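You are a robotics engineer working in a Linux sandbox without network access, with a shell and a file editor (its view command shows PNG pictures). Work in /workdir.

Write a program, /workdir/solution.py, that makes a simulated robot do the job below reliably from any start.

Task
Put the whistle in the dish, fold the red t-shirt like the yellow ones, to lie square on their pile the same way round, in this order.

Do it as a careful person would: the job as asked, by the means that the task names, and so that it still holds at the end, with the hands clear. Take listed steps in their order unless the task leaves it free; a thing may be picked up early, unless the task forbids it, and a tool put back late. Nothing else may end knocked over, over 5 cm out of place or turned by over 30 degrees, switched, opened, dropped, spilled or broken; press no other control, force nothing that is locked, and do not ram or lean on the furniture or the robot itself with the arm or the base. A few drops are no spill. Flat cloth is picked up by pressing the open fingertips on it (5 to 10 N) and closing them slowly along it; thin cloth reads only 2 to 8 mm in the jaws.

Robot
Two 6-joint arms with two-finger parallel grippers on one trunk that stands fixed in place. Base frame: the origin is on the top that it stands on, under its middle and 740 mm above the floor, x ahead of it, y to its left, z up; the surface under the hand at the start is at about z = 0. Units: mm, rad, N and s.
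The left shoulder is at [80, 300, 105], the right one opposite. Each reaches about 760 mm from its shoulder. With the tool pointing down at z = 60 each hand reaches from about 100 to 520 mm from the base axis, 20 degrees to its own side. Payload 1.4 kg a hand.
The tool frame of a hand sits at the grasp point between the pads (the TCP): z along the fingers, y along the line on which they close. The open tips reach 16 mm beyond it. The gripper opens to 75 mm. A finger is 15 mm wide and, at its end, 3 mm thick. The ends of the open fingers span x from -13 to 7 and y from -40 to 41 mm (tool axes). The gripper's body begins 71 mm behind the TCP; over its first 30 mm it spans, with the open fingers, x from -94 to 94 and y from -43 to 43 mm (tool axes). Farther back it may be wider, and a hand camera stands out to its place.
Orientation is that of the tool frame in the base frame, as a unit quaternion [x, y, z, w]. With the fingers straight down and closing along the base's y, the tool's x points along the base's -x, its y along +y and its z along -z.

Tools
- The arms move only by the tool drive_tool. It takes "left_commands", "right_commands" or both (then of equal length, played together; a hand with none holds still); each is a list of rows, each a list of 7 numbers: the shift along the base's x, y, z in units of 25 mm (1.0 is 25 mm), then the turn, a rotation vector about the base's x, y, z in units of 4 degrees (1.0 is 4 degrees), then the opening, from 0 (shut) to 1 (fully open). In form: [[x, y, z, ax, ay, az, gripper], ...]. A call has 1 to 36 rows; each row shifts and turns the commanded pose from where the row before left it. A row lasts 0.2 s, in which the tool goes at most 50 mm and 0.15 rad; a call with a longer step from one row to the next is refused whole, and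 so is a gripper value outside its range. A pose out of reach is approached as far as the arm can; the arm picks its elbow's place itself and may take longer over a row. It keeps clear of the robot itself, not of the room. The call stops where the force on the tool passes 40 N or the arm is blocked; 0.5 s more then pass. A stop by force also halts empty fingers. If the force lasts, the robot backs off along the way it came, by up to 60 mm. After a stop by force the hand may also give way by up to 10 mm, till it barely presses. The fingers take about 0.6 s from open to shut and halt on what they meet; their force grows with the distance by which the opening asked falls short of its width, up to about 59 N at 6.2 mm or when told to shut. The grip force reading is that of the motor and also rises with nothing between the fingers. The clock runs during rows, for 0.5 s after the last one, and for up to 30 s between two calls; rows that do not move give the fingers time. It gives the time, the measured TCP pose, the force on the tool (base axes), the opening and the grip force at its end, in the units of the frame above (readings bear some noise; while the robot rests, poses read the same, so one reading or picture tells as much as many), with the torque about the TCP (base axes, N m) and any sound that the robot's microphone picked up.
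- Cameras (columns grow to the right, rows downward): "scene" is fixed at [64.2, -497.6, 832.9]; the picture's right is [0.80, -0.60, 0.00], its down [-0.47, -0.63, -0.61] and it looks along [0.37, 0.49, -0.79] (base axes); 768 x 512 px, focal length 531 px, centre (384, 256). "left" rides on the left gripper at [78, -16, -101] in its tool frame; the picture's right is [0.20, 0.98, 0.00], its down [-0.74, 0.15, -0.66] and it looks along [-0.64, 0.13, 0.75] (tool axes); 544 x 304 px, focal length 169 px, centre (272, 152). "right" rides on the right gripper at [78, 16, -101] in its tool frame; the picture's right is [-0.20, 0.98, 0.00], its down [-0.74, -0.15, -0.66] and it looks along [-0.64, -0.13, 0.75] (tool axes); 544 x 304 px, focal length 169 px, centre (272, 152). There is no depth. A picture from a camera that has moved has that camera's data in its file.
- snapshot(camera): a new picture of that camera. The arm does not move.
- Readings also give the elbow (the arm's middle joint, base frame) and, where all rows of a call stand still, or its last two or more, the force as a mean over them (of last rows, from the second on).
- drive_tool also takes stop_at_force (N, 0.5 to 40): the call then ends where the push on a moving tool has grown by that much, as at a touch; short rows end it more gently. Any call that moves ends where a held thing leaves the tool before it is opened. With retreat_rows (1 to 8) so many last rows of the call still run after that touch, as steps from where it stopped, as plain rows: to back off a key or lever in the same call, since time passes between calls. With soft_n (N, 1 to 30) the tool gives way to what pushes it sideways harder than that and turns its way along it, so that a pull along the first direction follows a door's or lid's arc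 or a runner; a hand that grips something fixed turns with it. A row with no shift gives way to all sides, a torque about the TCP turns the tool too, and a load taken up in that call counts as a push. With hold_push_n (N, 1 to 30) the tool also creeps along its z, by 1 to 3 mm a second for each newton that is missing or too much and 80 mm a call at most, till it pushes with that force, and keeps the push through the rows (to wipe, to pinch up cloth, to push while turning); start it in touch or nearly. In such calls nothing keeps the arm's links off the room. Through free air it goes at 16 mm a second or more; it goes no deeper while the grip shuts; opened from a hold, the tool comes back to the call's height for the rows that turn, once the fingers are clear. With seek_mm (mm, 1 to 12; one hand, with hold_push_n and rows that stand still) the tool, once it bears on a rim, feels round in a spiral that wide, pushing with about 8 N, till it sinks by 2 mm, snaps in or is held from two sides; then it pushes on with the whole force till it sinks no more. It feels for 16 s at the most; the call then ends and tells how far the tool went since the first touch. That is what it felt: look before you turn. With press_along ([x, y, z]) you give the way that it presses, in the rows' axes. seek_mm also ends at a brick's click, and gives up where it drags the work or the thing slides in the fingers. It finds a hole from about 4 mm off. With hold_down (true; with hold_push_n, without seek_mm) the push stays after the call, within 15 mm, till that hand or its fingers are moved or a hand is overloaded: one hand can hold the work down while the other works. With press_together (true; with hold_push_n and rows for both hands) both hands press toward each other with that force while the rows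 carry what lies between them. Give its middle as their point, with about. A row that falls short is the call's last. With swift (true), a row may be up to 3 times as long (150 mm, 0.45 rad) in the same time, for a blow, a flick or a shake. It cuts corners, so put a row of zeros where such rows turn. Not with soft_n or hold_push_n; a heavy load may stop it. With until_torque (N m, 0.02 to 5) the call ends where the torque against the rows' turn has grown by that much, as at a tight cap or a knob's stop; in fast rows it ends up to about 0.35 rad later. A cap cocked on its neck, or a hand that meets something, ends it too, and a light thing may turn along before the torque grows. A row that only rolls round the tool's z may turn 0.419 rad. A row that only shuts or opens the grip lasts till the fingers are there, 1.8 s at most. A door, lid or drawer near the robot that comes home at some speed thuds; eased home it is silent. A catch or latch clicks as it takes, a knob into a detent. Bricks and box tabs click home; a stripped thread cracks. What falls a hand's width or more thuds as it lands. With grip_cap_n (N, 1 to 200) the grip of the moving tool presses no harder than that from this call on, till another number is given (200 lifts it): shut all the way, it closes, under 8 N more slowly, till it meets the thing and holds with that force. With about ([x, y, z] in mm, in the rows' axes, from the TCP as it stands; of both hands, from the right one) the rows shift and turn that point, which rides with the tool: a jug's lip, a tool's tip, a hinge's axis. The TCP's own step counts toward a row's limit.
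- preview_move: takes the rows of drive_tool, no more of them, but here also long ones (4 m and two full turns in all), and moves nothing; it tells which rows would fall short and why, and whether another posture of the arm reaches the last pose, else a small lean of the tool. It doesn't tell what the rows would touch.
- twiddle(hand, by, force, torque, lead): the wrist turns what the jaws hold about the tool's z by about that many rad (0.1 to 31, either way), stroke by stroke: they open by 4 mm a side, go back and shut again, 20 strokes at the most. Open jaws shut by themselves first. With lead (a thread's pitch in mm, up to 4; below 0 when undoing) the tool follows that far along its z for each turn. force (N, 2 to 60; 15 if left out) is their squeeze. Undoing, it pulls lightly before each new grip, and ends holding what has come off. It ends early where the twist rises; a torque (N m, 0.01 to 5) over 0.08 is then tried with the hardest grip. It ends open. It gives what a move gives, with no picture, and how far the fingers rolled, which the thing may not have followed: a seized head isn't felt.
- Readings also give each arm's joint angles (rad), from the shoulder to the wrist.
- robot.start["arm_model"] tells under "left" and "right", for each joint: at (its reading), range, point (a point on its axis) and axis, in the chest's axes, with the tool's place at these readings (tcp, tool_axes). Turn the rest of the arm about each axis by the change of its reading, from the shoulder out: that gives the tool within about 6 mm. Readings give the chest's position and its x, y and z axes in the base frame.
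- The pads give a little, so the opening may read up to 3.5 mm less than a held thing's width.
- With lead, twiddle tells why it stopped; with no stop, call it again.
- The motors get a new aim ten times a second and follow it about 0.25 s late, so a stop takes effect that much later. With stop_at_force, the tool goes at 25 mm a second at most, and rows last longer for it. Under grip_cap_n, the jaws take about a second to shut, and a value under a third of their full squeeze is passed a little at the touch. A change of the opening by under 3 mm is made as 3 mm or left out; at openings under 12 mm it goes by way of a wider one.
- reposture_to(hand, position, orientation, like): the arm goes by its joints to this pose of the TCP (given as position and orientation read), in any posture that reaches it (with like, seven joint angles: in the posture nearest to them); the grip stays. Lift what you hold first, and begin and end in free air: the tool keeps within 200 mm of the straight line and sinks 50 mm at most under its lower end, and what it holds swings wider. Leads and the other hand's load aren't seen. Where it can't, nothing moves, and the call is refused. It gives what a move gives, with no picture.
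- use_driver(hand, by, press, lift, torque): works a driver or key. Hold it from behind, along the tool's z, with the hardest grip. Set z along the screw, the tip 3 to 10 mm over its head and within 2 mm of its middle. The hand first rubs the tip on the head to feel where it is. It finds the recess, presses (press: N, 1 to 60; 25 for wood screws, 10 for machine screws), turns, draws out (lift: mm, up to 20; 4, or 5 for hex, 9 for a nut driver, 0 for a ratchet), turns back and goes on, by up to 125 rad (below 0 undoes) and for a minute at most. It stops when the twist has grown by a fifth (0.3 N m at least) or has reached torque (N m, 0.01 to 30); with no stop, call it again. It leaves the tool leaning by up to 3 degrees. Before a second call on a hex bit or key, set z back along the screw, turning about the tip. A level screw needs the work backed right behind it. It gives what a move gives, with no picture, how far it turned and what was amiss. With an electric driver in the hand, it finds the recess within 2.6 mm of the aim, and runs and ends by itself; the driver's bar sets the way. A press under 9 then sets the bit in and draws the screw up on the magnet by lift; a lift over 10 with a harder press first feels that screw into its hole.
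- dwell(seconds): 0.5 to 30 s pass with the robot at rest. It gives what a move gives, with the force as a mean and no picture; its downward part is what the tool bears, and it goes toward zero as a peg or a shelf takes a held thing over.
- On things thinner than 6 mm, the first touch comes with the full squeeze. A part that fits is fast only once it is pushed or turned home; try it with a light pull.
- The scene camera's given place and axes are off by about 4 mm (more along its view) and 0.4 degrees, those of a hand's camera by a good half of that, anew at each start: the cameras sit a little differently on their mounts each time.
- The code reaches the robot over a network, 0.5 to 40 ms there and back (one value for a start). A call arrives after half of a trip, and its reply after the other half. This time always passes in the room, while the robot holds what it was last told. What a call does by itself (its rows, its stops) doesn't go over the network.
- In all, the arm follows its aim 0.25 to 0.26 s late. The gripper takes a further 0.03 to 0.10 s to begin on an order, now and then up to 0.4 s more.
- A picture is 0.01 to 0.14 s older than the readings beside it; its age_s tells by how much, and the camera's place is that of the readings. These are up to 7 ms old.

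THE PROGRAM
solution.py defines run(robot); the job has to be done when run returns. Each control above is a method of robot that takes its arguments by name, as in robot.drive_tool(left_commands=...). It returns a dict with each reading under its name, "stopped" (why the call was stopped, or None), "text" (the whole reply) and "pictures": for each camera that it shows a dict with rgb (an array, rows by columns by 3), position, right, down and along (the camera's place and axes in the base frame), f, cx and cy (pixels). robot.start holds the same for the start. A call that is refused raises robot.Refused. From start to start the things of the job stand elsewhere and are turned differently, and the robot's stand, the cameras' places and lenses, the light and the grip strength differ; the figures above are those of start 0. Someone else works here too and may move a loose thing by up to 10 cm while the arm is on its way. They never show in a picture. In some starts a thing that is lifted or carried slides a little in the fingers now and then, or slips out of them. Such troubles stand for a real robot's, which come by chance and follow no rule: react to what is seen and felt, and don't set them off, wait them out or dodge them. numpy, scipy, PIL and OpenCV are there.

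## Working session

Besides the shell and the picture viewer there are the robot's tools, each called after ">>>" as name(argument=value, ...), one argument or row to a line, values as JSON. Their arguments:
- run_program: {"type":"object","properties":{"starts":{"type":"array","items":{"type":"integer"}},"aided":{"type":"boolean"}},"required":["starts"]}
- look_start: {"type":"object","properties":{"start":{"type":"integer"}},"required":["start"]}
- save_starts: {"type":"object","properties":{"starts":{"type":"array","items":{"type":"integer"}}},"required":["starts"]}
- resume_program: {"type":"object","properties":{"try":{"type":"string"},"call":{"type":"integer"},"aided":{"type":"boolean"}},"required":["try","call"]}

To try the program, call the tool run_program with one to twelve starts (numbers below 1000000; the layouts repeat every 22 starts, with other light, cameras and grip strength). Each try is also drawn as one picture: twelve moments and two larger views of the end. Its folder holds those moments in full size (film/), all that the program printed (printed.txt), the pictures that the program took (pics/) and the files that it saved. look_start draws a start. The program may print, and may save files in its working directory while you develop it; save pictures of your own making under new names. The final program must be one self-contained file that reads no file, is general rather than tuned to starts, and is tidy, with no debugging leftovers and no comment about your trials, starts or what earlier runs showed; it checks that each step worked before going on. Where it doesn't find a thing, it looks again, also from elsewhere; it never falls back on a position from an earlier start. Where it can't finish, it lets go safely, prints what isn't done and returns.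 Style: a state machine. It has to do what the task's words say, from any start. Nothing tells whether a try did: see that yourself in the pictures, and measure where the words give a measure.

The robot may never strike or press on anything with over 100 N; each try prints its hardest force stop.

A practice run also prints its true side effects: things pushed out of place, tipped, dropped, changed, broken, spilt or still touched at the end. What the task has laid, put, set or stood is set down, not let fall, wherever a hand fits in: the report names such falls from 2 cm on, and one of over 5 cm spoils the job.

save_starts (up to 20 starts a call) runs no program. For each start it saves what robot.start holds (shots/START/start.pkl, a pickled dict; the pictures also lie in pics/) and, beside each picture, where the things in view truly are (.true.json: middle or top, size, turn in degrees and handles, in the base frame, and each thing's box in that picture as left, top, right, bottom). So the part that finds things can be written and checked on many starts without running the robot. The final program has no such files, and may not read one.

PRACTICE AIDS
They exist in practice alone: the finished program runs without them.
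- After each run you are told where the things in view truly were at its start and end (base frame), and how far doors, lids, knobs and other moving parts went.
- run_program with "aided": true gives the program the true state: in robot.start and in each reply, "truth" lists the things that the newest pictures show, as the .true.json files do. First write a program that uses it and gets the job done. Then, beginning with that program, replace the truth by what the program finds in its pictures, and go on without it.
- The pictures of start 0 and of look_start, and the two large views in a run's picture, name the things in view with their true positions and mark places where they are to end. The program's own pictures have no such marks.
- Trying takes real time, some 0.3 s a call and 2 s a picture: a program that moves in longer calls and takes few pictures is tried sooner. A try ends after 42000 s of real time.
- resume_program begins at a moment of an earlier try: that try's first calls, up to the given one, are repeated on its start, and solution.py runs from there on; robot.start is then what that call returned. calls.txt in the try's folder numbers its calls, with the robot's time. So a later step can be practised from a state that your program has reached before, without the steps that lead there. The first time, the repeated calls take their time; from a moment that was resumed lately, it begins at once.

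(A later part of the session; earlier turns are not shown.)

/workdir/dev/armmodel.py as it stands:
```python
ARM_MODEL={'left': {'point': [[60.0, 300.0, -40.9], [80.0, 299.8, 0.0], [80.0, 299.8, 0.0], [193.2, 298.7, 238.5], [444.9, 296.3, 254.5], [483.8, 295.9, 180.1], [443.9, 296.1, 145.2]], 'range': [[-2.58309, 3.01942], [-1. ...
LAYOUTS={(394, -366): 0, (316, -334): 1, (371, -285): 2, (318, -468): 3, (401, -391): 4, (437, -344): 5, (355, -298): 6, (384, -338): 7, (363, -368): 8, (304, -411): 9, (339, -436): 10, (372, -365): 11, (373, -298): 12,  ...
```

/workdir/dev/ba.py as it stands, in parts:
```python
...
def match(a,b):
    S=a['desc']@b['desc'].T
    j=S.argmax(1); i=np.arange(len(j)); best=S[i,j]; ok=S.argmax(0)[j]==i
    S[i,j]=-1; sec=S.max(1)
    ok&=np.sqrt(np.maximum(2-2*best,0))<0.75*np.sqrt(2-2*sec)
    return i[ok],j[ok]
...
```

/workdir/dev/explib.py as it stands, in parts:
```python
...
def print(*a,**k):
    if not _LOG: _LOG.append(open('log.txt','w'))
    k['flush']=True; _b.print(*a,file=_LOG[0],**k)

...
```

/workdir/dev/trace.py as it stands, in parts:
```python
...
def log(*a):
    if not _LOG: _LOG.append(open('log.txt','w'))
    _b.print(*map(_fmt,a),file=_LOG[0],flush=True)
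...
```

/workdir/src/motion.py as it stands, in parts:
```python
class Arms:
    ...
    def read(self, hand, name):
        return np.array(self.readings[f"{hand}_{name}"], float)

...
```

>>> run_program(
  starts=[88,90,91,92,96,97,98,100,102,103,108,109],
  aided=true,
)

```text
start 88: the program ran to its end; ended at 367 s after 257 calls; force stops 0; side effects: none; picture: runs/040_start88/film.png
truly, at the start (base frame, mm): whistle middle [472.0, 152.0, 11.0], turned 66.0 degrees; dish top [505.0, 248.0, 4.0], turned -170.0 degrees; red t-shirt middle [394.0, -366.0, 28.0], its own corners (two of the hem, then the upper outer ends) [[420.0, -312.0, 36.0], [419.0, -369.0, 1.0], [364.0, -412.0, 1.0], [396.0, -258.0, 15.0]], the middle of its top edge [337.0, -343.0, 2.0], 20% lying open; folded yellow t-shirt middle [282.0, 242.0, 39.0], turned 86.0 degrees; folded yellow t-shirt middle [279.0, 248.0, 18.0], turned 86.0 degrees; dish middle [505.0, 248.0, 9.0], turned -170.0 degrees; laundry board middle [281.0, 244.0, 4.0], turned 86.0 degrees
truly, at the end (base frame, mm): whistle middle [499.0, 252.0, 15.0], turned 9.0 degrees; dish top [505.0, 248.0, 4.0], turned -170.0 degrees; red t-shirt middle [346.0, -187.0, 12.0], its own corners (two of the hem, then the upper outer ends) [[360.0, -306.0, 2.0], [407.0, -413.0, 2.0], [232.0, -288.0, 1.0], [459.0, -76.0, 1.0]], the middle of its top edge [262.0, -33.0, 3.0], 51% lying open
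Not done: the red t-shirt does not lie neatly folded on the pile.

start 90: the program ran to its end; ended at 418 s after 271 calls; force stops 1, the hardest at 40 N; side effects: none; picture: runs/040_start90/film.png
truly, at the start (base frame, mm): whistle middle [513.0, 158.0, 11.0], turned 81.0 degrees; dish top [521.0, 288.0, 4.0], turned 81.0 degrees; red t-shirt middle [371.0, -285.0, 28.0], its own corners (two of the hem, then the upper outer ends) [[361.0, -226.0, 36.0], [393.0, -272.0, 1.0], [374.0, -339.0, 1.0], [310.0, -196.0, 15.0]], the middle of its top edge [312.0, -300.0, 2.0], 20% lying open; folded yellow t-shirt middle [292.0, 261.0, 39.0], turned 83.0 degrees; folded yellow t-shirt middle [290.0, 271.0, 18.0], turned 82.0 degrees; laundry board middle [291.0, 263.0, 4.0], turned 82.0 degrees; dish middle [521.0, 288.0, 9.0], turned 81.0 degrees
truly, at the end (base frame, mm): red t-shirt middle [360.0, -201.0, 17.0], its own corners (two of the hem, then the upper outer ends) [[476.0, -147.0, 9.0], [306.0, 20.0, 13.0], [331.0, -317.0, 38.0], [344.0, -332.0, 11.0]], the middle of its top edge [452.0, -352.0, 11.0], 38% lying open; folded yellow t-shirt middle [292.0, 261.0, 39.0], turned 83.0 degrees
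Not done: the red t-shirt does not lie neatly folded on the pile.

start 91: the program ran to its end; ended at 351 s after 240 calls; force stops 0; side effects: none; picture: runs/040_start91/film.png
truly, at the start (base frame, mm): whistle middle [435.0, 11.0, 11.0], turned 66.0 degrees; dish top [466.0, 142.0, 4.0], turned 92.0 degrees; red t-shirt middle [318.0, -468.0, 28.0], its own corners (two of the hem, then the upper outer ends) [[312.0, -408.0, 36.0], [341.0, -457.0, 1.0], [317.0, -523.0, 1.0], [263.0, -375.0, 15.0]], the middle of its top edge [258.0, -478.0, 2.0], 20% lying open; dish middle [466.0, 142.0, 9.0], turned 92.0 degrees; folded yellow t-shirt middle [262.0, 121.0, 39.0], turned 92.0 degrees; folded yellow t-shirt middle [256.0, 123.0, 18.0], turned 91.0 degrees; laundry board middle [261.0, 123.0, 4.0], turned 92.0 degrees
truly, at the end (base frame, mm): whistle middle [470.0, 141.0, 15.0], turned 95.0 degrees; dish top [466.0, 141.0, 4.0], turned 92.0 degrees; red t-shirt middle [331.0, -297.0, 14.0], its own corners (two of the hem, then the upper outer ends) [[488.0, -273.0, 5.0], [343.0, -33.0, 12.0], [391.0, -321.0, 8.0], [355.0, -519.0, 5.0]], the middle of its top edge [321.0, -392.0, 3.0], 50% lying open
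Not done: the red t-shirt does not lie neatly folded on the pile.

start 92: the program ran to its end; ended at 416 s after 268 calls; force stops 0; side effects: none; picture: runs/040_start92/film.png
truly, at the start (base frame, mm): whistle middle [488.0, 130.0, 11.0], turned 105.0 degrees; dish top [506.0, 265.0, 4.0], turned -18.0 degrees; red t-shirt middle [401.0, -391.0, 28.0], its own corners (two of the hem, then the upper outer ends) [[405.0, -331.0, 36.0], [426.0, -384.0, 1.0], [391.0, -445.0, 1.0], [363.0, -290.0, 15.0]], the middle of its top edge [341.0, -391.0, 2.0], 20% lying open; dish middle [506.0, 265.0, 9.0], turned -18.0 degrees; folded yellow t-shirt middle [289.0, 207.0, 39.0], turned 91.0 degrees; folded yellow t-shirt middle [285.0, 209.0, 18.0], turned 90.0 degrees; laundry board middle [288.0, 208.0, 4.0], turned 91.0 degrees
truly, at the end (base frame, mm): whistle middle [516.0, 267.0, 15.0], turned 160.0 degrees; dish top [506.0, 265.0, 4.0], turned -18.0 degrees; red t-shirt middle [344.0, -265.0, 15.0], its own corners (two of the hem, then the upper outer ends) [[347.0, 17.0, 21.0], [425.0, -288.0, 13.0], [310.0, -410.0, 1.0], [339.0, -331.0, 16.0]], the middle of its top edge [360.0, -418.0, 34.0], 35% lying open; folded yellow t-shirt middle [289.0, 207.0, 39.0], turned 91.0 degrees; folded yellow t-shirt middle [285.0, 209.0, 18.0], turned 90.0 degrees
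Not done: the red t-shirt does not lie neatly folded on the pile.

start 96: the program ran to its end; ended at 335 s after 242 calls; force stops 0; side effects: none; picture: runs/040_start96/film.png
truly, at the start (base frame, mm): whistle middle [510.0, 130.0, 11.0], turned 76.0 degrees; dish top [491.0, 267.0, 4.0], turned -97.0 degrees; red t-shirt middle [363.0, -368.0, 28.0], its own corners (two of the hem, then the upper outer ends) [[357.0, -308.0, 36.0], [386.0, -357.0, 1.0], [361.0, -422.0, 1.0], [309.0, -275.0, 15.0]], the middle of its top edge [303.0, -378.0, 2.0], 20% lying open; dish middle [491.0, 267.0, 9.0], turned -97.0 degrees; folded yellow t-shirt middle [282.0, 194.0, 39.0], turned 79.0 degrees; folded yellow t-shirt middle [280.0, 204.0, 18.0], turned 79.0 degrees; laundry board middle [281.0, 196.0, 4.0], turned 79.0 degrees
truly, at the end (base frame, mm): whistle middle [494.0, 255.0, 15.0], turned 82.0 degrees; dish top [491.0, 267.0, 4.0], turned -97.0 degrees; red t-shirt middle [214.0, -217.0, 6.0], its own corners (two of the hem, then the upper outer ends) [[416.0, -59.0, 10.0], [410.0, -378.0, 2.0], [130.0, -454.0, 23.0], [122.0, 16.0, 11.0]], the middle of its top edge [212.0, -219.0, 6.0], 72% lying open; dish middle [491.0, 267.0, 9.0], turned -97.0 degrees; folded yellow t-shirt middle [282.0, 194.0, 39.0], turned 79.0 degrees; folded yellow t-shirt middle [280.0, 204.0, 18.0], turned 79.0 degrees; laundry board middle [281.0, 196.0, 4.0], turned 79.0 degrees
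Not done: the red t-shirt does not lie neatly folded on the pile.

start 97: the program ran to its end; ended at 374 s after 269 calls; force stops 0; side effects: none; picture: runs/040_start97/film.png
truly, at the start (base frame, mm): whistle middle [445.0, 59.0, 11.0], turned 94.0 degrees; dish top [462.0, 223.0, 4.0], turned 87.0 degrees; red t-shirt middle [304.0, -411.0, 28.0], its own corners (two of the hem, then the upper outer ends) [[321.0, -353.0, 36.0], [330.0, -409.0, 1.0], [283.0, -461.0, 1.0], [288.0, -304.0, 15.0]], the middle of its top edge [245.0, -398.0, 2.0], 20% lying open; dish middle [462.0, 223.0, 9.0], turned 87.0 degrees; folded yellow t-shirt middle [255.0, 109.0, 39.0], turned 84.0 degrees; folded yellow t-shirt middle [253.0, 117.0, 18.0], turned 83.0 degrees; laundry board middle [254.0, 111.0, 4.0], turned 83.0 degrees
truly, at the end (base frame, mm): whistle middle [466.0, 216.0, 15.0], turned -91.0 degrees; dish top [462.0, 223.0, 4.0], turned 87.0 degrees; red t-shirt middle [239.0, -151.0, 15.0], its own corners (two of the hem, then the upper outer ends) [[206.0, -189.0, 30.0], [294.0, -226.0, 38.0], [222.0, -150.0, 22.0], [279.0, -146.0, 11.0]], the middle of its top edge [215.0, -257.0, 2.0], 26% lying open; dish middle [462.0, 223.0, 9.0], turned 87.0 degrees; folded yellow t-shirt middle [255.0, 109.0, 39.0], turned 84.0 degrees; folded yellow t-shirt middle [253.0, 117.0, 18.0], turned 83.0 degrees
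Not done: the red t-shirt does not lie neatly folded on the pile.

start 98: the program ran to its end; ended at 402 s after 250 calls; force stops 0; side effects: none; picture: runs/040_start98/film.png
truly, at the start (base frame, mm): whistle middle [526.0, 52.0, 11.0], turned 97.0 degrees; dish top [504.0, 218.0, 4.0], turned -99.0 degrees; red t-shirt middle [339.0, -436.0, 28.0], its own corners (two of the hem, then the upper outer ends) [[346.0, -376.0, 36.0], [364.0, -431.0, 1.0], [326.0, -489.0, 1.0], [306.0, -333.0, 15.0]], the middle of its top edge [278.0, -433.0, 2.0], 20% lying open; dish middle [504.0, 218.0, 9.0], turned -99.0 degrees; folded yellow t-shirt middle [281.0, 125.0, 39.0], turned 100.0 degrees; folded yellow t-shirt middle [276.0, 122.0, 18.0], turned 99.0 degrees; laundry board middle [279.0, 126.0, 4.0], turned 99.0 degrees
truly, at the end (base frame, mm): whistle middle [506.0, 214.0, 15.0], turned 82.0 degrees; dish top [504.0, 218.0, 4.0], turned -99.0 degrees; red t-shirt middle [240.0, -301.0, 6.0], its own corners (two of the hem, then the upper outer ends) [[120.0, -53.0, 13.0], [324.0, -252.0, 7.0], [125.0, -535.0, 20.0], [432.0, -186.0, 5.0]], the middle of its top edge [356.0, -433.0, 2.0], 66% lying open
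truly, parts that move: bedside lamp switch slides from 0 (shut) to 2 (open) mm: -0 at the start, -0 to -0 on the way, -0 at the end
Not done: the red t-shirt does not lie neatly folded on the pile.

start 100: the program ran to its end; ended at 353 s after 219 calls; force stops 0; side effects: none; picture: runs/040_start100/film.png
truly, at the start (base frame, mm): whistle middle [523.0, 129.0, 11.0], turned 111.0 degrees; dish top [512.0, 253.0, 4.0], turned -5.0 degrees; red t-shirt middle [373.0, -298.0, 28.0], its own corners (two of the hem, then the upper outer ends) [[383.0, -239.0, 36.0], [398.0, -294.0, 1.0], [357.0, -350.0, 1.0], [345.0, -194.0, 15.0]], the middle of its top edge [312.0, -292.0, 2.0], 20% lying open; folded yellow t-shirt middle [288.0, 210.0, 39.0], turned 96.0 degrees; folded yellow t-shirt middle [283.0, 209.0, 18.0], turned 95.0 degrees; dish middle [512.0, 253.0, 9.0], turned -5.0 degrees; laundry board middle [287.0, 212.0, 4.0], turned 96.0 degrees
truly, at the end (base frame, mm): whistle middle [517.0, 252.0, 15.0], turned 177.0 degrees; dish top [514.0, 254.0, 4.0], turned -5.0 degrees; red t-shirt middle [196.0, -189.0, 7.0], its own corners (two of the hem, then the upper outer ends) [[348.0, -344.0, 2.0], [150.0, -442.0, 6.0], [331.0, -175.0, 5.0], [296.0, 7.0, 10.0]], the middle of its top edge [148.0, -1.0, 11.0], 57% lying open; folded yellow t-shirt middle [288.0, 210.0, 39.0], turned 96.0 degrees
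Not done: the red t-shirt does not lie neatly folded on the pile.

start 102: the program ran to its end; ended at 361 s after 247 calls; force stops 0; side effects: ski tee is still touched; picture: runs/040_start102/film.png
truly, at the start (base frame, mm): whistle middle [481.0, 145.0, 11.0], turned 117.0 degrees; dish top [509.0, 265.0, 4.0], turned 18.0 degrees; red t-shirt middle [352.0, -320.0, 28.0], its own corners (two of the hem, then the upper outer ends) [[348.0, -260.0, 36.0], [375.0, -310.0, 1.0], [348.0, -374.0, 1.0], [301.0, -225.0, 15.0]], the middle of its top edge [292.0, -328.0, 2.0], 20% lying open; folded yellow t-shirt middle [292.0, 208.0, 39.0], turned 87.0 degrees; dish middle [509.0, 265.0, 9.0], turned 18.0 degrees; folded yellow t-shirt middle [289.0, 214.0, 18.0], turned 86.0 degrees; laundry board middle [291.0, 210.0, 4.0], turned 86.0 degrees
truly, at the end (base frame, mm): whistle middle [522.0, 273.0, 15.0], turned -162.0 degrees; dish top [509.0, 265.0, 4.0], turned 18.0 degrees; red t-shirt middle [200.0, -228.0, 8.0], its own corners (two of the hem, then the upper outer ends) [[359.0, -69.0, 3.0], [128.0, 28.0, 13.0], [254.0, -266.0, 24.0], [343.0, -390.0, 7.0]], the middle of its top edge [98.0, -421.0, 26.0], 66% lying open; folded yellow t-shirt middle [292.0, 208.0, 39.0], turned 87.0 degrees; folded yellow t-shirt middle [289.0, 214.0, 18.0], turned 86.0 degrees; laundry board middle [291.0, 210.0, 4.0], turned 86.0 degrees
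Not done: the red t-shirt does not lie neatly folded on the pile.

start 103: the program ran to its end; ended at 440 s after 276 calls; force stops 0; side effects: none; picture: runs/040_start103/film.png
truly, at the start (base frame, mm): whistle middle [513.0, 160.0, 11.0], turned 110.0 degrees; dish top [523.0, 291.0, 4.0], turned 91.0 degrees; red t-shirt middle [409.0, -349.0, 28.0], its own corners (two of the hem, then the upper outer ends) [[401.0, -289.0, 36.0], [432.0, -337.0, 1.0], [409.0, -404.0, 1.0], [352.0, -258.0, 15.0]], the middle of its top edge [350.0, -361.0, 2.0], 20% lying open; dish middle [523.0, 291.0, 9.0], turned 91.0 degrees; folded yellow t-shirt middle [285.0, 182.0, 39.0], turned 83.0 degrees; folded yellow t-shirt middle [283.0, 191.0, 18.0], turned 82.0 degrees; laundry board middle [284.0, 183.0, 4.0], turned 82.0 degrees
truly, at the end (base frame, mm): whistle middle [529.0, 293.0, 15.0], turned -93.0 degrees; dish top [523.0, 291.0, 4.0], turned 91.0 degrees; red t-shirt middle [298.0, -140.0, 7.0], its own corners (two of the hem, then the upper outer ends) [[552.0, -54.0, 3.0], [469.0, -331.0, 12.0], [175.0, -324.0, 20.0], [289.0, -47.0, 7.0]], the middle of its top edge [199.0, -68.0, 7.0], 74% lying open; folded yellow t-shirt middle [285.0, 182.0, 39.0], turned 83.0 degrees
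Not done: the red t-shirt does not lie neatly folded on the pile.

start 108: the program ran to its end; ended at 348 s after 225 calls; force stops 0; side effects: none; picture: runs/040_start108/film.png
truly, at the start (base frame, mm): whistle middle [525.0, 163.0, 11.0], turned 112.0 degrees; dish top [531.0, 320.0, 4.0], turned 90.0 degrees; red t-shirt middle [366.0, -228.0, 28.0], its own corners (two of the hem, then the upper outer ends) [[368.0, -168.0, 36.0], [391.0, -220.0, 1.0], [358.0, -282.0, 1.0], [324.0, -129.0, 15.0]], the middle of its top edge [306.0, -230.0, 2.0], 20% lying open; folded yellow t-shirt middle [309.0, 268.0, 39.0], turned 88.0 degrees; folded yellow t-shirt middle [306.0, 273.0, 18.0], turned 88.0 degrees; laundry board middle [308.0, 269.0, 4.0], turned 88.0 degrees; dish middle [531.0, 320.0, 9.0], turned 90.0 degrees
truly, at the end (base frame, mm): whistle middle [538.0, 330.0, 15.0], turned -85.0 degrees; dish top [531.0, 320.0, 4.0], turned 90.0 degrees; red t-shirt middle [237.0, -203.0, 6.0], its own corners (two of the hem, then the upper outer ends) [[312.0, -169.0, 2.0], [113.0, 35.0, 12.0], [440.0, -77.0, 5.0], [131.0, -449.0, 8.0]], the middle of its top edge [360.0, -328.0, 2.0], 72% lying open; folded yellow t-shirt middle [309.0, 268.0, 39.0], turned 88.0 degrees
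truly, parts that move: bedside lamp switch slides from 0 (shut) to 2 (open) mm: -0 at the start, -0 to -0 on the way, -0 at the end
Not done: the red t-shirt does not lie neatly folded on the pile.

start 109: the program ran to its end; ended at 362 s after 231 calls; force stops 0; side effects: none; picture: runs/040_start109/film.png
truly, at the start (base frame, mm): whistle middle [483.0, 165.0, 11.0], turned 97.0 degrees; dish top [510.0, 302.0, 4.0], turned 168.0 degrees; red t-shirt middle [359.0, -272.0, 28.0], its own corners (two of the hem, then the upper outer ends) [[376.0, -214.0, 36.0], [385.0, -271.0, 1.0], [338.0, -322.0, 1.0], [343.0, -165.0, 15.0]], the middle of its top edge [300.0, -259.0, 2.0], 20% lying open; folded yellow t-shirt middle [292.0, 282.0, 39.0], turned 92.0 degrees; folded yellow t-shirt middle [286.0, 284.0, 18.0], turned 91.0 degrees; laundry board middle [291.0, 284.0, 4.0], turned 92.0 degrees; dish middle [510.0, 302.0, 9.0], turned 168.0 degrees
truly, at the end (base frame, mm): whistle middle [524.0, 300.0, 15.0], turned 168.0 degrees; dish top [510.0, 302.0, 4.0], turned 168.0 degrees; red t-shirt middle [356.0, -217.0, 13.0], its own corners (two of the hem, then the upper outer ends) [[324.0, -224.0, 1.0], [365.0, -369.0, 10.0], [337.0, -435.0, 9.0], [348.0, 36.0, 13.0]], the middle of its top edge [421.0, -201.0, 26.0], 38% lying open; folded yellow t-shirt middle [292.0, 282.0, 39.0], turned 92.0 degrees
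truly, parts that move: bedside lamp switch slides from 0 (shut) to 2 (open) mm: -0 at the start, -0 to -0 on the way, -0 at the end
Not done: the red t-shirt does not lie neatly folded on the pile.
```

```bash
cd /workdir; cat > dev/chain.py <<'E'
import sys,glob,re
for d in sorted(glob.glob(f'/workdir/runs/{sys.argv[1]}_start*'),key=lambda d:int(d.split('start')[-1])):
    if sys.argv[2:] and d.split('start')[-1] not in sys.argv[2:]: continue
    o=[]; T=open(d+'/log.txt').read()
    for l in T.split('\n'):
        m=re.match(r'LOOK (\d+) call (\d+) \[(.*?)\] (.*) (\S+) area (\d+) print (\d+)',l)
        if m: o.append(f"{m[1]}:{m[3].replace(' side','')[:5]}>"+(f"{dict(zip(('by sleeves','hem right','hem left','sideways'),'TRLS')).get(m[4],m[4])}{m[5][1:]}{'U' if int(m[7])>900 else 'D'}" if float(m[5])>.2 else '-'))
        elif l.startswith('TROUBLE'): o.append('!'+l[8:48])
        elif l.startswith(('first fold','squared','ON PILE')): o.append('('+l.replace('first fold: ','').replace('squared ','')+')')
    print(d.split('start')[-1],re.findall(r' w(\d+) t',T)[-1]+'s',' '.join(o))
E
python3 dev/chain.py 040
```

```text
88 4341s 1:>- 2:drag>- 3:ends>R.86U 4:sleev>T.83U 5:diago>L.84U 6:side>S.83U 7:first>S.82U 8:first>S.70U 9:diago>L.82U 10:side>S.44U 11:diago>- 12:drag>-
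90 4379s !the whistle is not in the jaws 1:>- 2:drag>- 3:drag>- 4:ends>- 5:sleev>R.45U 6:drag>- 7:ends>T.72D 8:diago>L.64D 9:side>S.80U 10:first>S.88D (collar 93 hem 265 117169) !a hand is empty 11:first>S.90D (collar 96 hem 259 117038) 12:secon>- (<250,-219 81d 424x183> [7.35,6.31] 0.96) !a hand fell short of its goal 13:secon>- (<250,-219 81d 424x183> [7.55,6.27] 0.96) !a hand fell short of its goal !in let_go a hand fell short of its goal !in let_go a hand fell short of its goal 14:secon>- (<252,-218 81d 427x183> [6.49,3.61] 0.95) !stopped in row 13 (right hand): the forc 15:secon>- 16:drag>L.21D
91 3834s 1:>- 2:drag>- 3:drag>- 4:ends>- 5:drag>- 6:drag>- 7:ends>L.84D 8:side>S.84U 9:first>S.71D (collar 88 hem 240 105369) 10:secon>- (<240,-246 82d 416x179> [10.94,7.93] 0.96) !a hand fell short of its goal !in let_go a hand fell short of its goal !in let_go a hand fell short of its goal !a hand fell short of its goal 11:secon>- (<238,-128 72d 349x173> [75,26] 0.89) 12:drag>R.27U 13:drag>-
92 4492s !the whistle is not in the jaws !stopped in row 2 (left hand): the held t 1:>- 2:drag>- 3:ends>R.83U 4:sleev>T.77D 5:diago>L.78D 6:side>S.84D 7:side>S.81U 8:first>S.77D (collar 89 hem 272 114000) 9:secon>- (<255,-215 83d 418x169> [10.97,3.84] 0.97) !a hand fell short of its goal !in let_go a hand fell short of its goal !in let_go a hand fell short of its goal 10:secon>- (<254,-174 86d 410x167> [8.23,5.43] 0.95) 11:half>- (<241,-84 82d 186x177> [9.58,8.02] 0.94) 12:drag>- 13:drag>-
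96 3902s 1:>- 2:drag>- 3:drag>- 4:ends>- 5:sleev>S.37U 6:diago>R.44U 7:sleev>S.41U 8:diago>R.36U 9:drag>L.36U 10:ends>- 11:drag>- 12:ends>T.81U
97 4327s 1:>- 2:drag>- 3:ends>R.89U 4:sleev>T.77D 5:diago>L.71D 6:side>S.82D 7:side>S.84D 8:diago>L.82D 9:side>S.81U 10:first>S.78D (collar 83 hem 231 108331) !a hand is empty 11:first>S.79D (collar 87 hem 222 107894) 12:secon>- (<235,-260 86d 419x174> [8.86,4.49] 0.97) 13:half>- (<233,-160 86d 198x208> [9.30,3.24] 0.92)
98 4538s !the whistle is not in the jaws 1:>- 2:drag>L.25D 3:ends>R.87U 4:sleev>T.84D 5:diago>L.70D 6:side>S.66D 7:side>S.90U 8:first>S.82D (collar 95 hem 258 114625) 9:secon>- (<235,-266 85d 429x177> [10.30,3.24] 0.97) !a hand fell short of its goal !in let_go a hand fell short of its goal !in let_go a hand fell short of its goal 10:secon>- (<242,-257 84d 413x179> [13.68,7.71] 0.96) !a hand fell short of its goal !in let_go a hand fell short of its goal !in let_go a hand fell short of its goal !a hand fell short of its goal !stopped in row 1 (left hand): the arm wa 11:secon>- 12:drag>- 13:drag>- 14:ends>L.90D
100 4264s 1:>- 2:drag>L.31D 3:ends>R.88U 4:sleev>T.73D 5:diago>L.70D 6:side>S.83D 7:side>S.87U 8:first>S.82D (collar 88 hem 227 105062) 9:secon>- (<235,-223 85d 418x165> [8.37,6.38] 0.96) !a hand fell short of its goal !in let_go a hand fell short of its goal !in let_go a hand fell short of its goal 10:secon>- (<231,-206 88d 406x162> [12.60,4.42] 0.96) 11:drag>- 12:drag>- 13:ends>R.33U
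102 4009s 1:>- 2:drag>- 3:ends>R.88U 4:sleev>T.81D 5:diago>L.74U 6:side>S.87D 7:side>S.82U 8:first>S.90D (collar 87 hem 256 114888) 9:secon>- (<240,-228 82d 430x169> [10.90,2.80] 0.97) !a hand fell short of its goal 10:secon>- (<240,-228 83d 430x167> [10.39,5.31] 0.98) !a hand fell short of its goal 11:secon>- (<240,-228 82d 430x170> [11.09,2.53] 0.97) !a hand fell short of its goal 12:secon>- 13:drag>- 14:drag>- 15:ends>S.59D
103 4916s 1:>- 2:drag>- 3:drag>- 4:ends>T.81D 5:diago>L.71D !a hand is empty 6:diago>S.90D 7:side>S.80U 8:first>S.69D (collar 72 hem 249 104194) 9:secon>- (<252,-211 82d 416x170> [10.53,6.48] 0.95) !a hand fell short of its goal !in let_go a hand fell short of its goal 10:secon>- (<259,-208 81d 422x173> [10.60,1.97] 0.95) !a hand fell short of its goal !in let_go a hand fell short of its goal !in let_go a hand fell short of its goal 11:secon>- (<266,-171 79d 410x165> [10.13,3.66] 0.94) !a hand fell short of its goal !in let_go a hand fell short of its goal !in let_go a hand fell short of its goal 12:secon>- 13:drag>- 14:drag>- 15:ends>R.34U 16:sleev>T.67D
108 3707s 1:>- 2:drag>L.25U 3:ends>R.84U 4:sleev>T.81D 5:diago>L.83D 6:side>S.85D 7:side>S.87U 8:first>S.85D (collar 89 hem 253 109588) 9:secon>- (<241,-224 85d 423x162> [9.10,3.41] 0.98) !a hand fell short of its goal 10:secon>- (<241,-224 85d 423x162> [8.63,3.29] 0.98) !a hand fell short of its goal 11:secon>- (<241,-224 85d 423x162> [9.08,3.36] 0.98) !a hand fell short of its goal 12:secon>- 13:drag>- 14:drag>- 15:ends>L.90D
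109 3830s 1:>- 2:drag>- 3:ends>R.86U 4:sleev>T.78D 5:diago>L.82D 6:side>S.83D 7:side>S.85U 8:first>S.79D (collar 95 hem 242 111900) 9:secon>- (<239,-233 83d 428x180> [9.42,3.84] 0.97) !a hand fell short of its goal 10:secon>- (<239,-232 83d 429x179> [8.52,4.25] 0.97) !stopped in row 3 (left hand): the arm wa 11:secon>- (<239,-232 82d 428x179> [8.75,4.62] 0.97) !stopped in row 3 (left hand): the arm wa 12:secon>- 13:drag>- !a hand is empty 14:drag>- 15:drag>- 16:drag>-
```

```bash
cd /workdir && for s in 108 92 109; do echo == $s; sed -n '/STATE fold_in_half/,$p' runs/040_start$s/log.txt | grep -v snap | cut -c1-330 | head -16; done; tail -3 runs/040_start108/calls.txt | cut -c1-300
```

```text
== 108
STATE fold_in_half
[159] w2818 t245.9 | l [299, -163, 81] F[2, -2, 1] w22.8 g0 | r [204, -144, 76] F[0, 1, 1] w22.3 g0 
  rehearse left 1 [-0.84,10.00,-0]
  rehearse right 1 [-0.06,-5.52,-0]
[162] w2822 t247.5 | l [342, -49, 169] F[1, -1, 0] w40.7 g0 | r [182, -25, 170] F[0, -3, -2] w41.2 g0  right hand out of reach, approached as far as the arm can: row 3 (row 3: the arm would meet the other arm; short by 8.0 mm and 0.035 rad)
TROUBLE a hand fell short of its goal
STATE inspect
[163] w2825 t250.3 | l [389, 201, 468] F[-1, -1, -2] w22.8 g0 
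[164] w2828 t253.6 | r [254, -555, 366] F[1, 0, 0] w22.3 g0 
LOOK 10 call 167 [second side] sideways -0.10 area 68538 print 0 hidden 0.00 trust [1,1,1]
squared <241,-224 85d 423x162> [8.63,3.29] 0.98
STATE fold_in_half
[168] w2838 t259.6 | l [303, -166, 76] F[0, -1, 1] w22.8 g0 | r [201, -134, 82] F[1, 0, 2] w22.3 g0 
  rehearse left 1 [-0.89,10.45,-0]
  rehearse right 1 [-0.80,-6.41,-0]
[171] w2841 t261.2 | l [341, -50, 168] F[2, -2, 2] w40.7 g0 | r [184, -23, 170] F[0, -3, -2] w41.2 g0  right hand out of reach, approached as far as the arm can: row 3 (row 3: the arm would meet the other arm; short by 5.0 mm and 0.017 rad)
== 92
STATE fold_in_half
[204] w3309 t304.0 | l [312, -167, 83] F[-3, 2, -1] w22.4 g0 | r [219, -132, 73] F[-1, -1, 0] w22.8 g0 
  rehearse left 1 [2.12,6.60,-0]
  rehearse right 0.30 [-4.96,-4.67,-0]
[207] w3312 t305.8 | l [365, -37, 79] F[-1, 1, -1] w41.6 g0 | r [198, -15, 90] F[0, -2, 0] w40.9 g0 
  aim left [1,-0,0] wrong 0 4056
  aim right [0,-12,-0] wrong 0 4177
[210] w3316 t307.9 | l [364, -37, 31] F[-1, 1, -1] w41.6 g0 | r [201, -20, 31] F[-1, 0, 0] w40.9 g0 
[211] w3561 t322.0 | l [352, -44, 22] F[4, -2, 8] w3.3 g13 | r [221, -29, 14] F[-2, 1, 7] w3.0 g58 
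turn [[340,-42,0],[219,-25,0]] {left:[318,-163,0] right:[215,-135,0]} [32,253,0] 0.27 0.52
      l [336,-81,124] z[-0.10,-0.50,-0.90] y[1,0.20,-0.20] r [221,-64,121] z[0.50,0,-0.90] y[-0.80,0.40,-0.40]
      l [342,-38,124] z[0,-0.20,-1] y[1,0.30,-0.10] r [226,-22,121] z[0.50,0.20,-0.80] y[-0.80,0.40,-0.40]
      l [348,5,124] z[0,-0.10,-1] y[1,0.30,-0] r [231,20,121] z[0.50,0.20,-0.80] y[-0.80,0.10,-0.50]
      l [354,47,124] z[0,-0.10,-1] y[1,0.30,-0] r [236,63,121] z[0.50,0.30,-0.80] y[-0.90,0.10,-0.50]
      l [359,89,124] z[0,-0,-1] y[1,0.30,0] r [242,106,121] z[0.50,0.50,-0.70] y[-0.90,0.10,-0.50]
      l [365,132,124] z[0,-0,-1] y[1,0.30,0] r [247,150,121] z[0.50,0.50,-0.70] y[-0.80,0.20,-0.50]
== 109
STATE fold_in_half
[159] w2706 t241.1 | l [304, -167, 80] F[1, -2, 0] w22.4 g0 | r [201, -137, 79] F[-1, 0, 0] w22.0 g0 
  rehearse left 1 [3.05,6.63,-0]
  rehearse right 1 [-6.26,0.01,0]
[162] w2710 t242.6 | l [351, -45, 173] F[-3, 3, -2] w41.6 g0 | r [178, -32, 170] F[-1, -2, -1] w41.2 g0  right hand out of reach, approached as far as the arm can: row 2 (row 2: the arm would meet the other arm; short by 3.0 mm and 0.017 rad)
TROUBLE a hand fell short of its goal
STATE inspect
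[163] w2712 t245.4 | l [394, 202, 461] F[-1, -2, -3] w22.4 g0 
[164] w2715 t248.8 | r [253, -557, 366] F[0, 1, -1] w22.0 g0 
LOOK 10 call 167 [second side] hem left 0.03 area 76150 print 0 hidden 0.00 trust [1,1,1]
squared <239,-232 83d 429x179> [8.52,4.25] 0.97
STATE fold_in_half
[168] w2725 t254.8 | l [306, -173, 80] F[-3, 4, -1] w22.4 g0 | r [205, -134, 82] F[0, 0, 1] w22.0 g0 
  rehearse left 1 [1.19,7.09,-0]
  rehearse right 1 [-5.35,-0.24,0]
[171] w2729 t256.4 | l [344, -82, 134] F[0, -1, 0] w41.6 g0 | r [188, -56, 152] F[1, 0, 0] w41.2 g0 stopped in row 3 (left hand): the arm was blocked (arm near the other arm); the commanded pose is now the measured one left hand out of reach, approached as far as the arm can: row 3 (row 3: the arm would meet the other arm; short
223 347.7 s snapshot
224 347.8 s snapshot
225 348.3 s snapshot
```

```bash
cd /workdir && grep -h -E 'other arm|the forc' runs/040*/log.txt | cut -c1-420 | sed 's/hand out of reach, approached as far as the arm can//g; s/the arm would meet the other arm/MEET/g' | head -36; cat dev/fitcaps.py; cat dev/exp6.py; ls runs/*/caps* runs/*/*.npy 2>/dev/null | head
```

```text
[172] w3421 t270.0 | l [321, -46, 118] F[1, -1, 0] w2.8 g7 | r [190, -50, 122] F[-1, 0, 0] w3.8 g13  right : row 2 (row 2: MEET; short by 15.0 mm and 0.07 rad)
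[173] w3434 t270.8 | l [325, -50, 130] F[2, -1, 0] w2.8 g8  left : row 1 (row 1: MEET; short by 5.0 mm and 0.035 rad)
[174] w3447 t271.5 | r [190, -50, 122] F[1, 0, -1] w3.8 g13  right : row 1 (row 1: MEET; short by 9.0 mm and 0.122 rad)
[170] w2948 t247.6 | l [345, -45, 170] F[-2, 1, -1] w41.8 g0 | r [188, -39, 160] F[0, 0, -1] w40.8 g0  right : row 2 (row 2: MEET; short by 25.0 mm and 0.087 rad)
[179] w2966 t260.8 | l [347, -49, 168] F[-2, 2, -2] w41.8 g0 | r [187, -31, 171] F[0, -1, -2] w40.8 g0  right : row 3 (row 3: MEET; short by 17.0 mm and 0.07 rad)
[192] w2987 t275.4 | l [351, -43, 145] F[-2, 2, -1] w41.8 g0 | r [182, -17, 143] F[-1, -2, -1] w40.8 g0  left : row 3 (row 3: MEET; short by 58.0 mm and 0.157 rad) right : row 3 (row 3: MEET; short by 56.0 mm and 0.157 rad)
[167] w3092 t257.5 | l [334, -61, 69] F[-1, 1, -2] w2.9 g52 | r [212, -34, 71] F[0, -2, -2] w2.6 g8  right : row 2 (row 2: MEET; short by 5.0 mm and 0.0 rad)
[168] w3113 t258.3 | l [337, -46, 107] F[3, -3, 1] w2.9 g51 | r [215, -30, 77] F[0, 0, -1] w2.6 g8  right : row 1 (row 1: MEET; short by 23.0 mm and 0.087 rad)
[169] w3140 t259.4 | l [336, -54, 90] F[-2, 2, -1] w2.9 g51  left : row 3 (row 3: MEET; short by 7.0 mm and 0.017 rad)
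[170] w3158 t260.2 | r [215, -30, 77] F[1, 0, -1] w2.6 g8  right : row 1 (row 1: MEET; short by 14.0 mm and 0.105 rad)
[171] w3197 t261.9 | r [215, -30, 78] F[1, 0, -1] w33.6 g0  right : row 5 (row 5: MEET; short by 25.0 mm and 0.0 rad)
[186] w3637 t298.8 | l [347, -29, 124] F[2, -2, 1] w3.8 g11 | r [240, -4, 129] F[1, -2, -1] w2.6 g15  right : row 2 (row 2: MEET; short by 3.0 mm and 0.017 rad) the left forearm leant on something, up to 6 N
[187] w3658 t300.0 | l [350, -27, 137] F[0, 0, -1] w3.8 g11  left : row 3 (row 3: MEET; short by 32.0 mm and 0.07 rad) the left forearm leant on something, up to 10 N
[188] w3671 t300.7 | r [238, -3, 129] F[0, -2, -1] w2.6 g16  right : row 1 (row 1: MEET; short by 4.0 mm and 0.14 rad) the left forearm leant on something, up to 6 N
[200] w3742 t316.3 | l [355, -9, 65] F[-1, 2, 0] w40.9 g0 | r [228, 19, 44] F[-1, -1, 0] w41.5 g0  left : row 2 (row 2: MEET; short by 9.0 mm and 0.035 rad)
[203] w3834 t322.4 | l [329, -25, 122] F[4, -4, 2] w4.1 g19 | r [247, -5, 123] F[0, 1, 0] w3.5 g10  right : row 1 (row 1: MEET; short by 16.0 mm and 0.017 rad)
[204] w3854 t323.8 | l [327, -27, 133] F[0, 0, 0] w4.1 g19  left : row 4 (row 4: MEET; short by 17.0 mm and 0.035 rad)
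[205] w3867 t324.5 | r [247, -4, 124] F[0, 0, 0] w3.5 g9  right : row 1 (row 1: MEET; short by 6.0 mm and 0.105 rad)
[162] w2822 t247.5 | l [342, -49, 169] F[1, -1, 0] w40.7 g0 | r [182, -25, 170] F[0, -3, -2] w41.2 g0  right : row 3 (row 3: MEET; short by 8.0 mm and 0.035 rad)
[171] w2841 t261.2 | l [341, -50, 168] F[2, -2, 2] w40.7 g0 | r [184, -23, 170] F[0, -3, -2] w41.2 g0  right : row 3 (row 3: MEET; short by 5.0 mm and 0.017 rad)
[180] w2860 t274.8 | l [344, -51, 170] F[-2, 2, -2] w40.7 g0 | r [184, -28, 168] F[0, -2, -2] w41.2 g0  right : row 3 (row 3: MEET; short by 13.0 mm and 0.052 rad)
[162] w2710 t242.6 | l [351, -45, 173] F[-3, 3, -2] w41.6 g0 | r [178, -32, 170] F[-1, -2, -1] w41.2 g0  right : row 2 (row 2: MEET; short by 3.0 mm and 0.017 rad)
[171] w2729 t256.4 | l [344, -82, 134] F[0, -1, 0] w41.6 g0 | r [188, -56, 152] F[1, 0, 0] w41.2 g0 stopped in row 3 (left hand): the arm was blocked (arm near the other arm); the commanded pose is now the measured one left : row 3 (row 3: MEET; short by 82.0 mm and 0.227 rad) right : row 
TROUBLE stopped in row 3 (left hand): the arm was blocked (arm near the other arm); the commanded pose is now the measured one
[180] w2748 t270.2 | l [345, -87, 130] F[-2, 2, 0] w41.6 g0 | r [190, -63, 147] F[0, -1, -2] w41.2 g0 stopped in row 3 (left hand): the arm was blocked (arm near the other arm); the commanded pose is now the measured one left : row 3 (row 3: MEET; short by 80.0 mm and 0.227 rad) right : ro
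TROUBLE stopped in row 3 (left hand): the arm was blocked (arm near the other arm); the commanded pose is now the measured one
[221] w3776 t340.1 | l [360, -42, 174] F[-3, 3, -2] w41.0 g0 | r [186, -40, 162] F[0, -2, -1] w41.0 g0  right : row 3 (row 3: MEET; short by 28.0 mm and 0.122 rad)
[238] w3983 t367.1 | l [324, -80, 117] F[1, -1, 0] w2.3 g11 | r [188, -33, 90] F[0, 0, -1] w2.7 g33  right : row 3 (row 3: MEET; short by 35.0 mm and 0.035 rad)
[239] w3998 t368.0 | l [331, -60, 127] F[-4, 4, -2] w2.3 g11 | r [189, -27, 97] F[-1, 1, 0] w2.7 g33  right : row 1 (row 1: MEET; short by 10.0 mm and 0.052 rad)
[240] w4022 t369.3 | l [331, -70, 128] F[0, 0, -1] w2.3 g11  left : row 4 (row 4: MEET; short by 20.0 mm and 0.052 rad)
[241] w4035 t370.1 | r [189, -26, 97] F[0, 1, -1] w2.7 g33  right : row 1 (row 1: MEET; short by 23.0 mm and 0.087 rad)
[253] w4125 t387.1 | l [351, -43, 26] F[-3, 2, -1] w31.2 g0 | r [177, -10, 26] F[0, 0, 0] w30.8 g0 stopped in row 13 (right hand): the force on the tool passed its limit at 40 N (the readings are from after the stop); the commanded pose is now the measured one stops so far: 1, the hardest at 40 N stopped in row 13 (right hand): the force on the tool passed its limit at 40 N (the readings are from after the stop); the
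TROUBLE stopped in row 13 (right hand): the force on the tool passed its limit at 40 N (the readings are from after the stop); the commanded pose is now the measured one
[199] w3346 t291.3 | l [350, 62, 125] F[1, 0, 0] w2.9 g9 | r [218, 68, 128] F[0, 0, 0] w4.3 g52  right : row 7 (row 7: MEET; short by 4.0 mm and 0.035 rad)
[200] w3364 t292.1 | l [349, 62, 125] F[1, -1, 0] w2.9 g9  left : row 1 (row 1: MEET; short by 42.0 mm and 0.087 rad)
[201] w3395 t293.4 | r [292, -28, 127] F[-2, 3, 1] w4.3 g52  right : row 4 (row 4: MEET; short by 39.0 mm and 0.122 rad)
import json,re,collections,sys
sys.path[:0]=['/workdir/src','/workdir/dev']
from base import *
from armmodel import ARM_MODEL
K={h:Kinematics(h,ARM_MODEL[h]) for h in HANDS}
D=sum([json.load(open(f'/workdir/runs/009_start{s}/previews.json')) for s in range(4)],[])
names=['base','shoulder','upper','elbow','fore','wrist','swing','motor','body','rail','cam','finger','tip']
def spheres(h,q):
    P,R=K[h].links(np.array(q)); s=-K[h].sign
    S=[(K[h].base+UP*30,0),(K[h].base+UP*65,0),(P[0],1)]
    S+=[(P[0]+(P[1]-P[0])*t,2) for t in (.2,.4,.6,.8)]+[(P[1],3)]
    S+=[(P[1]+(P[2]-P[1])*t,4) for t in (.2,.4,.6,.8)]+[(P[2],5),(P[3],6)]
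    T=lambda *v:P[4]+R@vec(*v)
    S+=[(T(0,0,-160),7),(T(0,0,-120),7),(T(0,0,-85),8),(T(0,40,-85),9),(T(0,-40,-85),9),(T(80,-16*s,-101),10),(T(45,-8*s,-101),12),(T(0,0,-45),11),(T(0,0,-5),12)]
    return np.array([x for x,_ in S]),np.array([i for _,i in S])
X=[];Y=[];kind=[]
for d in D:
    t=d['text']
    if d['kind']=='base':
        if 'short' in t and 'body' not in t: continue
        M=np.min([np.linalg.norm((lambda P:P[12:,None]-P[None,:6])(spheres('right',r['right'])[0]),axis=2) for r in d['path'][-3:]],0)
        I=spheres('right',d['q']['right'])[1]; X.append((M,I[12:],I[:6])); Y.append('short' in t); kind.append(0)
    else:
        if 'short' in t and 'other arm' not in t: continue
        M=np.min([np.linalg.norm(spheres('left',r['left'])[0][:,None]-spheres('right',r['right'])[0][None],axis=2) for r in d['path'][-5:]],0)
        I=spheres('right',d['q']['right'])[1]; X.append((M,I,I)); Y.append('short' in t); kind.append(1)
Y=np.array(Y); kind=np.array(kind)
r0=vec(45,45,35,45,32,40,40,35,40,25,20,30,20)
def clr(r): return np.array([(M-r[a][:,None]-r[b][None]).min() for M,a,b in X])
def loss(r): c=clr(r); return np.logaddexp(0,np.where(Y,c,-c)/3).sum()+((r-r0)**2).sum()/200
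r=optimize.minimize(loss,r0,method='L-BFGS-B').x; c=clr(r)
print(dict(zip(names,r.round())))
for k in (0,1):
    m=kind==k; print(k,'acc',np.mean((c[m]<0)==Y[m]),'max clearance of a meeting',np.sort(c[m&Y])[-6:].round(),'min of a clear',np.sort(c[m&~Y])[:6].round())
def run(robot):
    raw=robot; robot=Traced(robot); A=Arms(robot)
    seed=int(abs(robot.start['pictures']['scene']['position'][0])*10); rng=np.random.default_rng(seed)
    up={h:Pose(*A.kin[h].forward(vec(0.9 if h=='left' else 0,0,1.2,1.3,0,0)),.5) for h in HANDS}
    A.move(up,pace=A.QUICK,by_joints=True)
    out=[]
    def ask(kind,goals,via=None):
        rows=A.through(([via] if via else [])+[goals],by_joints=True,pace=(90,.35))
        rows=rows[::-1][::1+(len(rows)-1)//36][::-1]
        try: t=raw.preview_move(**A.commands(rows,{h:A.pose(h) for h in rows[0]}))['text']
        except robot.Refused as e: t='REFUSED '+str(e)
        out.append(dict(kind=kind,q={h:A.kin[h].inverse(*rows[-1][h][:2])[0].tolist() for h in goals},n=len(rows),text=t,
            path=[{h:A.kin[h].inverse(*r[h][:2])[0].tolist() for h in r} for r in rows]))
    k=A.kin['right']; n=0
    while n<130:
        a=rng.uniform(-1.2,1.2); p=k.base+heading(a)*rng.uniform(70,200)+UP*rng.choice([20,20,60,120])
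        R=turn(heading(a-np.pi/2)*rng.uniform(-.6,.4))@tool_frame(a+rng.uniform(-1.9,1.9))
        if k.inverse(p,R)[1]<.1: continue
        n+=1; v=p+heading(a)*120+UP*20
        ask('base',{'right':Pose(p,R,.5)},{'right':Pose(v,R,.5)})
    n=0
    while n<130:
        c=vec(rng.uniform(130,480),rng.uniform(-250,150),rng.choice([20,20,60,250])); d=heading(np.pi/2+rng.uniform(-1.9,1.9))*rng.uniform(40,130)
        G={}
        for h,p in (('left',c+d),('right',c-d)):
            R=A.kin[h].tilted(p,tool_frame(A.kin[h].azimuth(p)+rng.uniform(-1.8,1.8)))
            if A.kin[h].inverse(p,R)[1]>.09 and np.linalg.norm((p-A.kin[h].base)[:2])>200: G[h]=Pose(p,R,.5)
        if len(G)<2: continue
        n+=1
        ask('pair',G)
    _json.dump(out,open('previews.json','w'))
```

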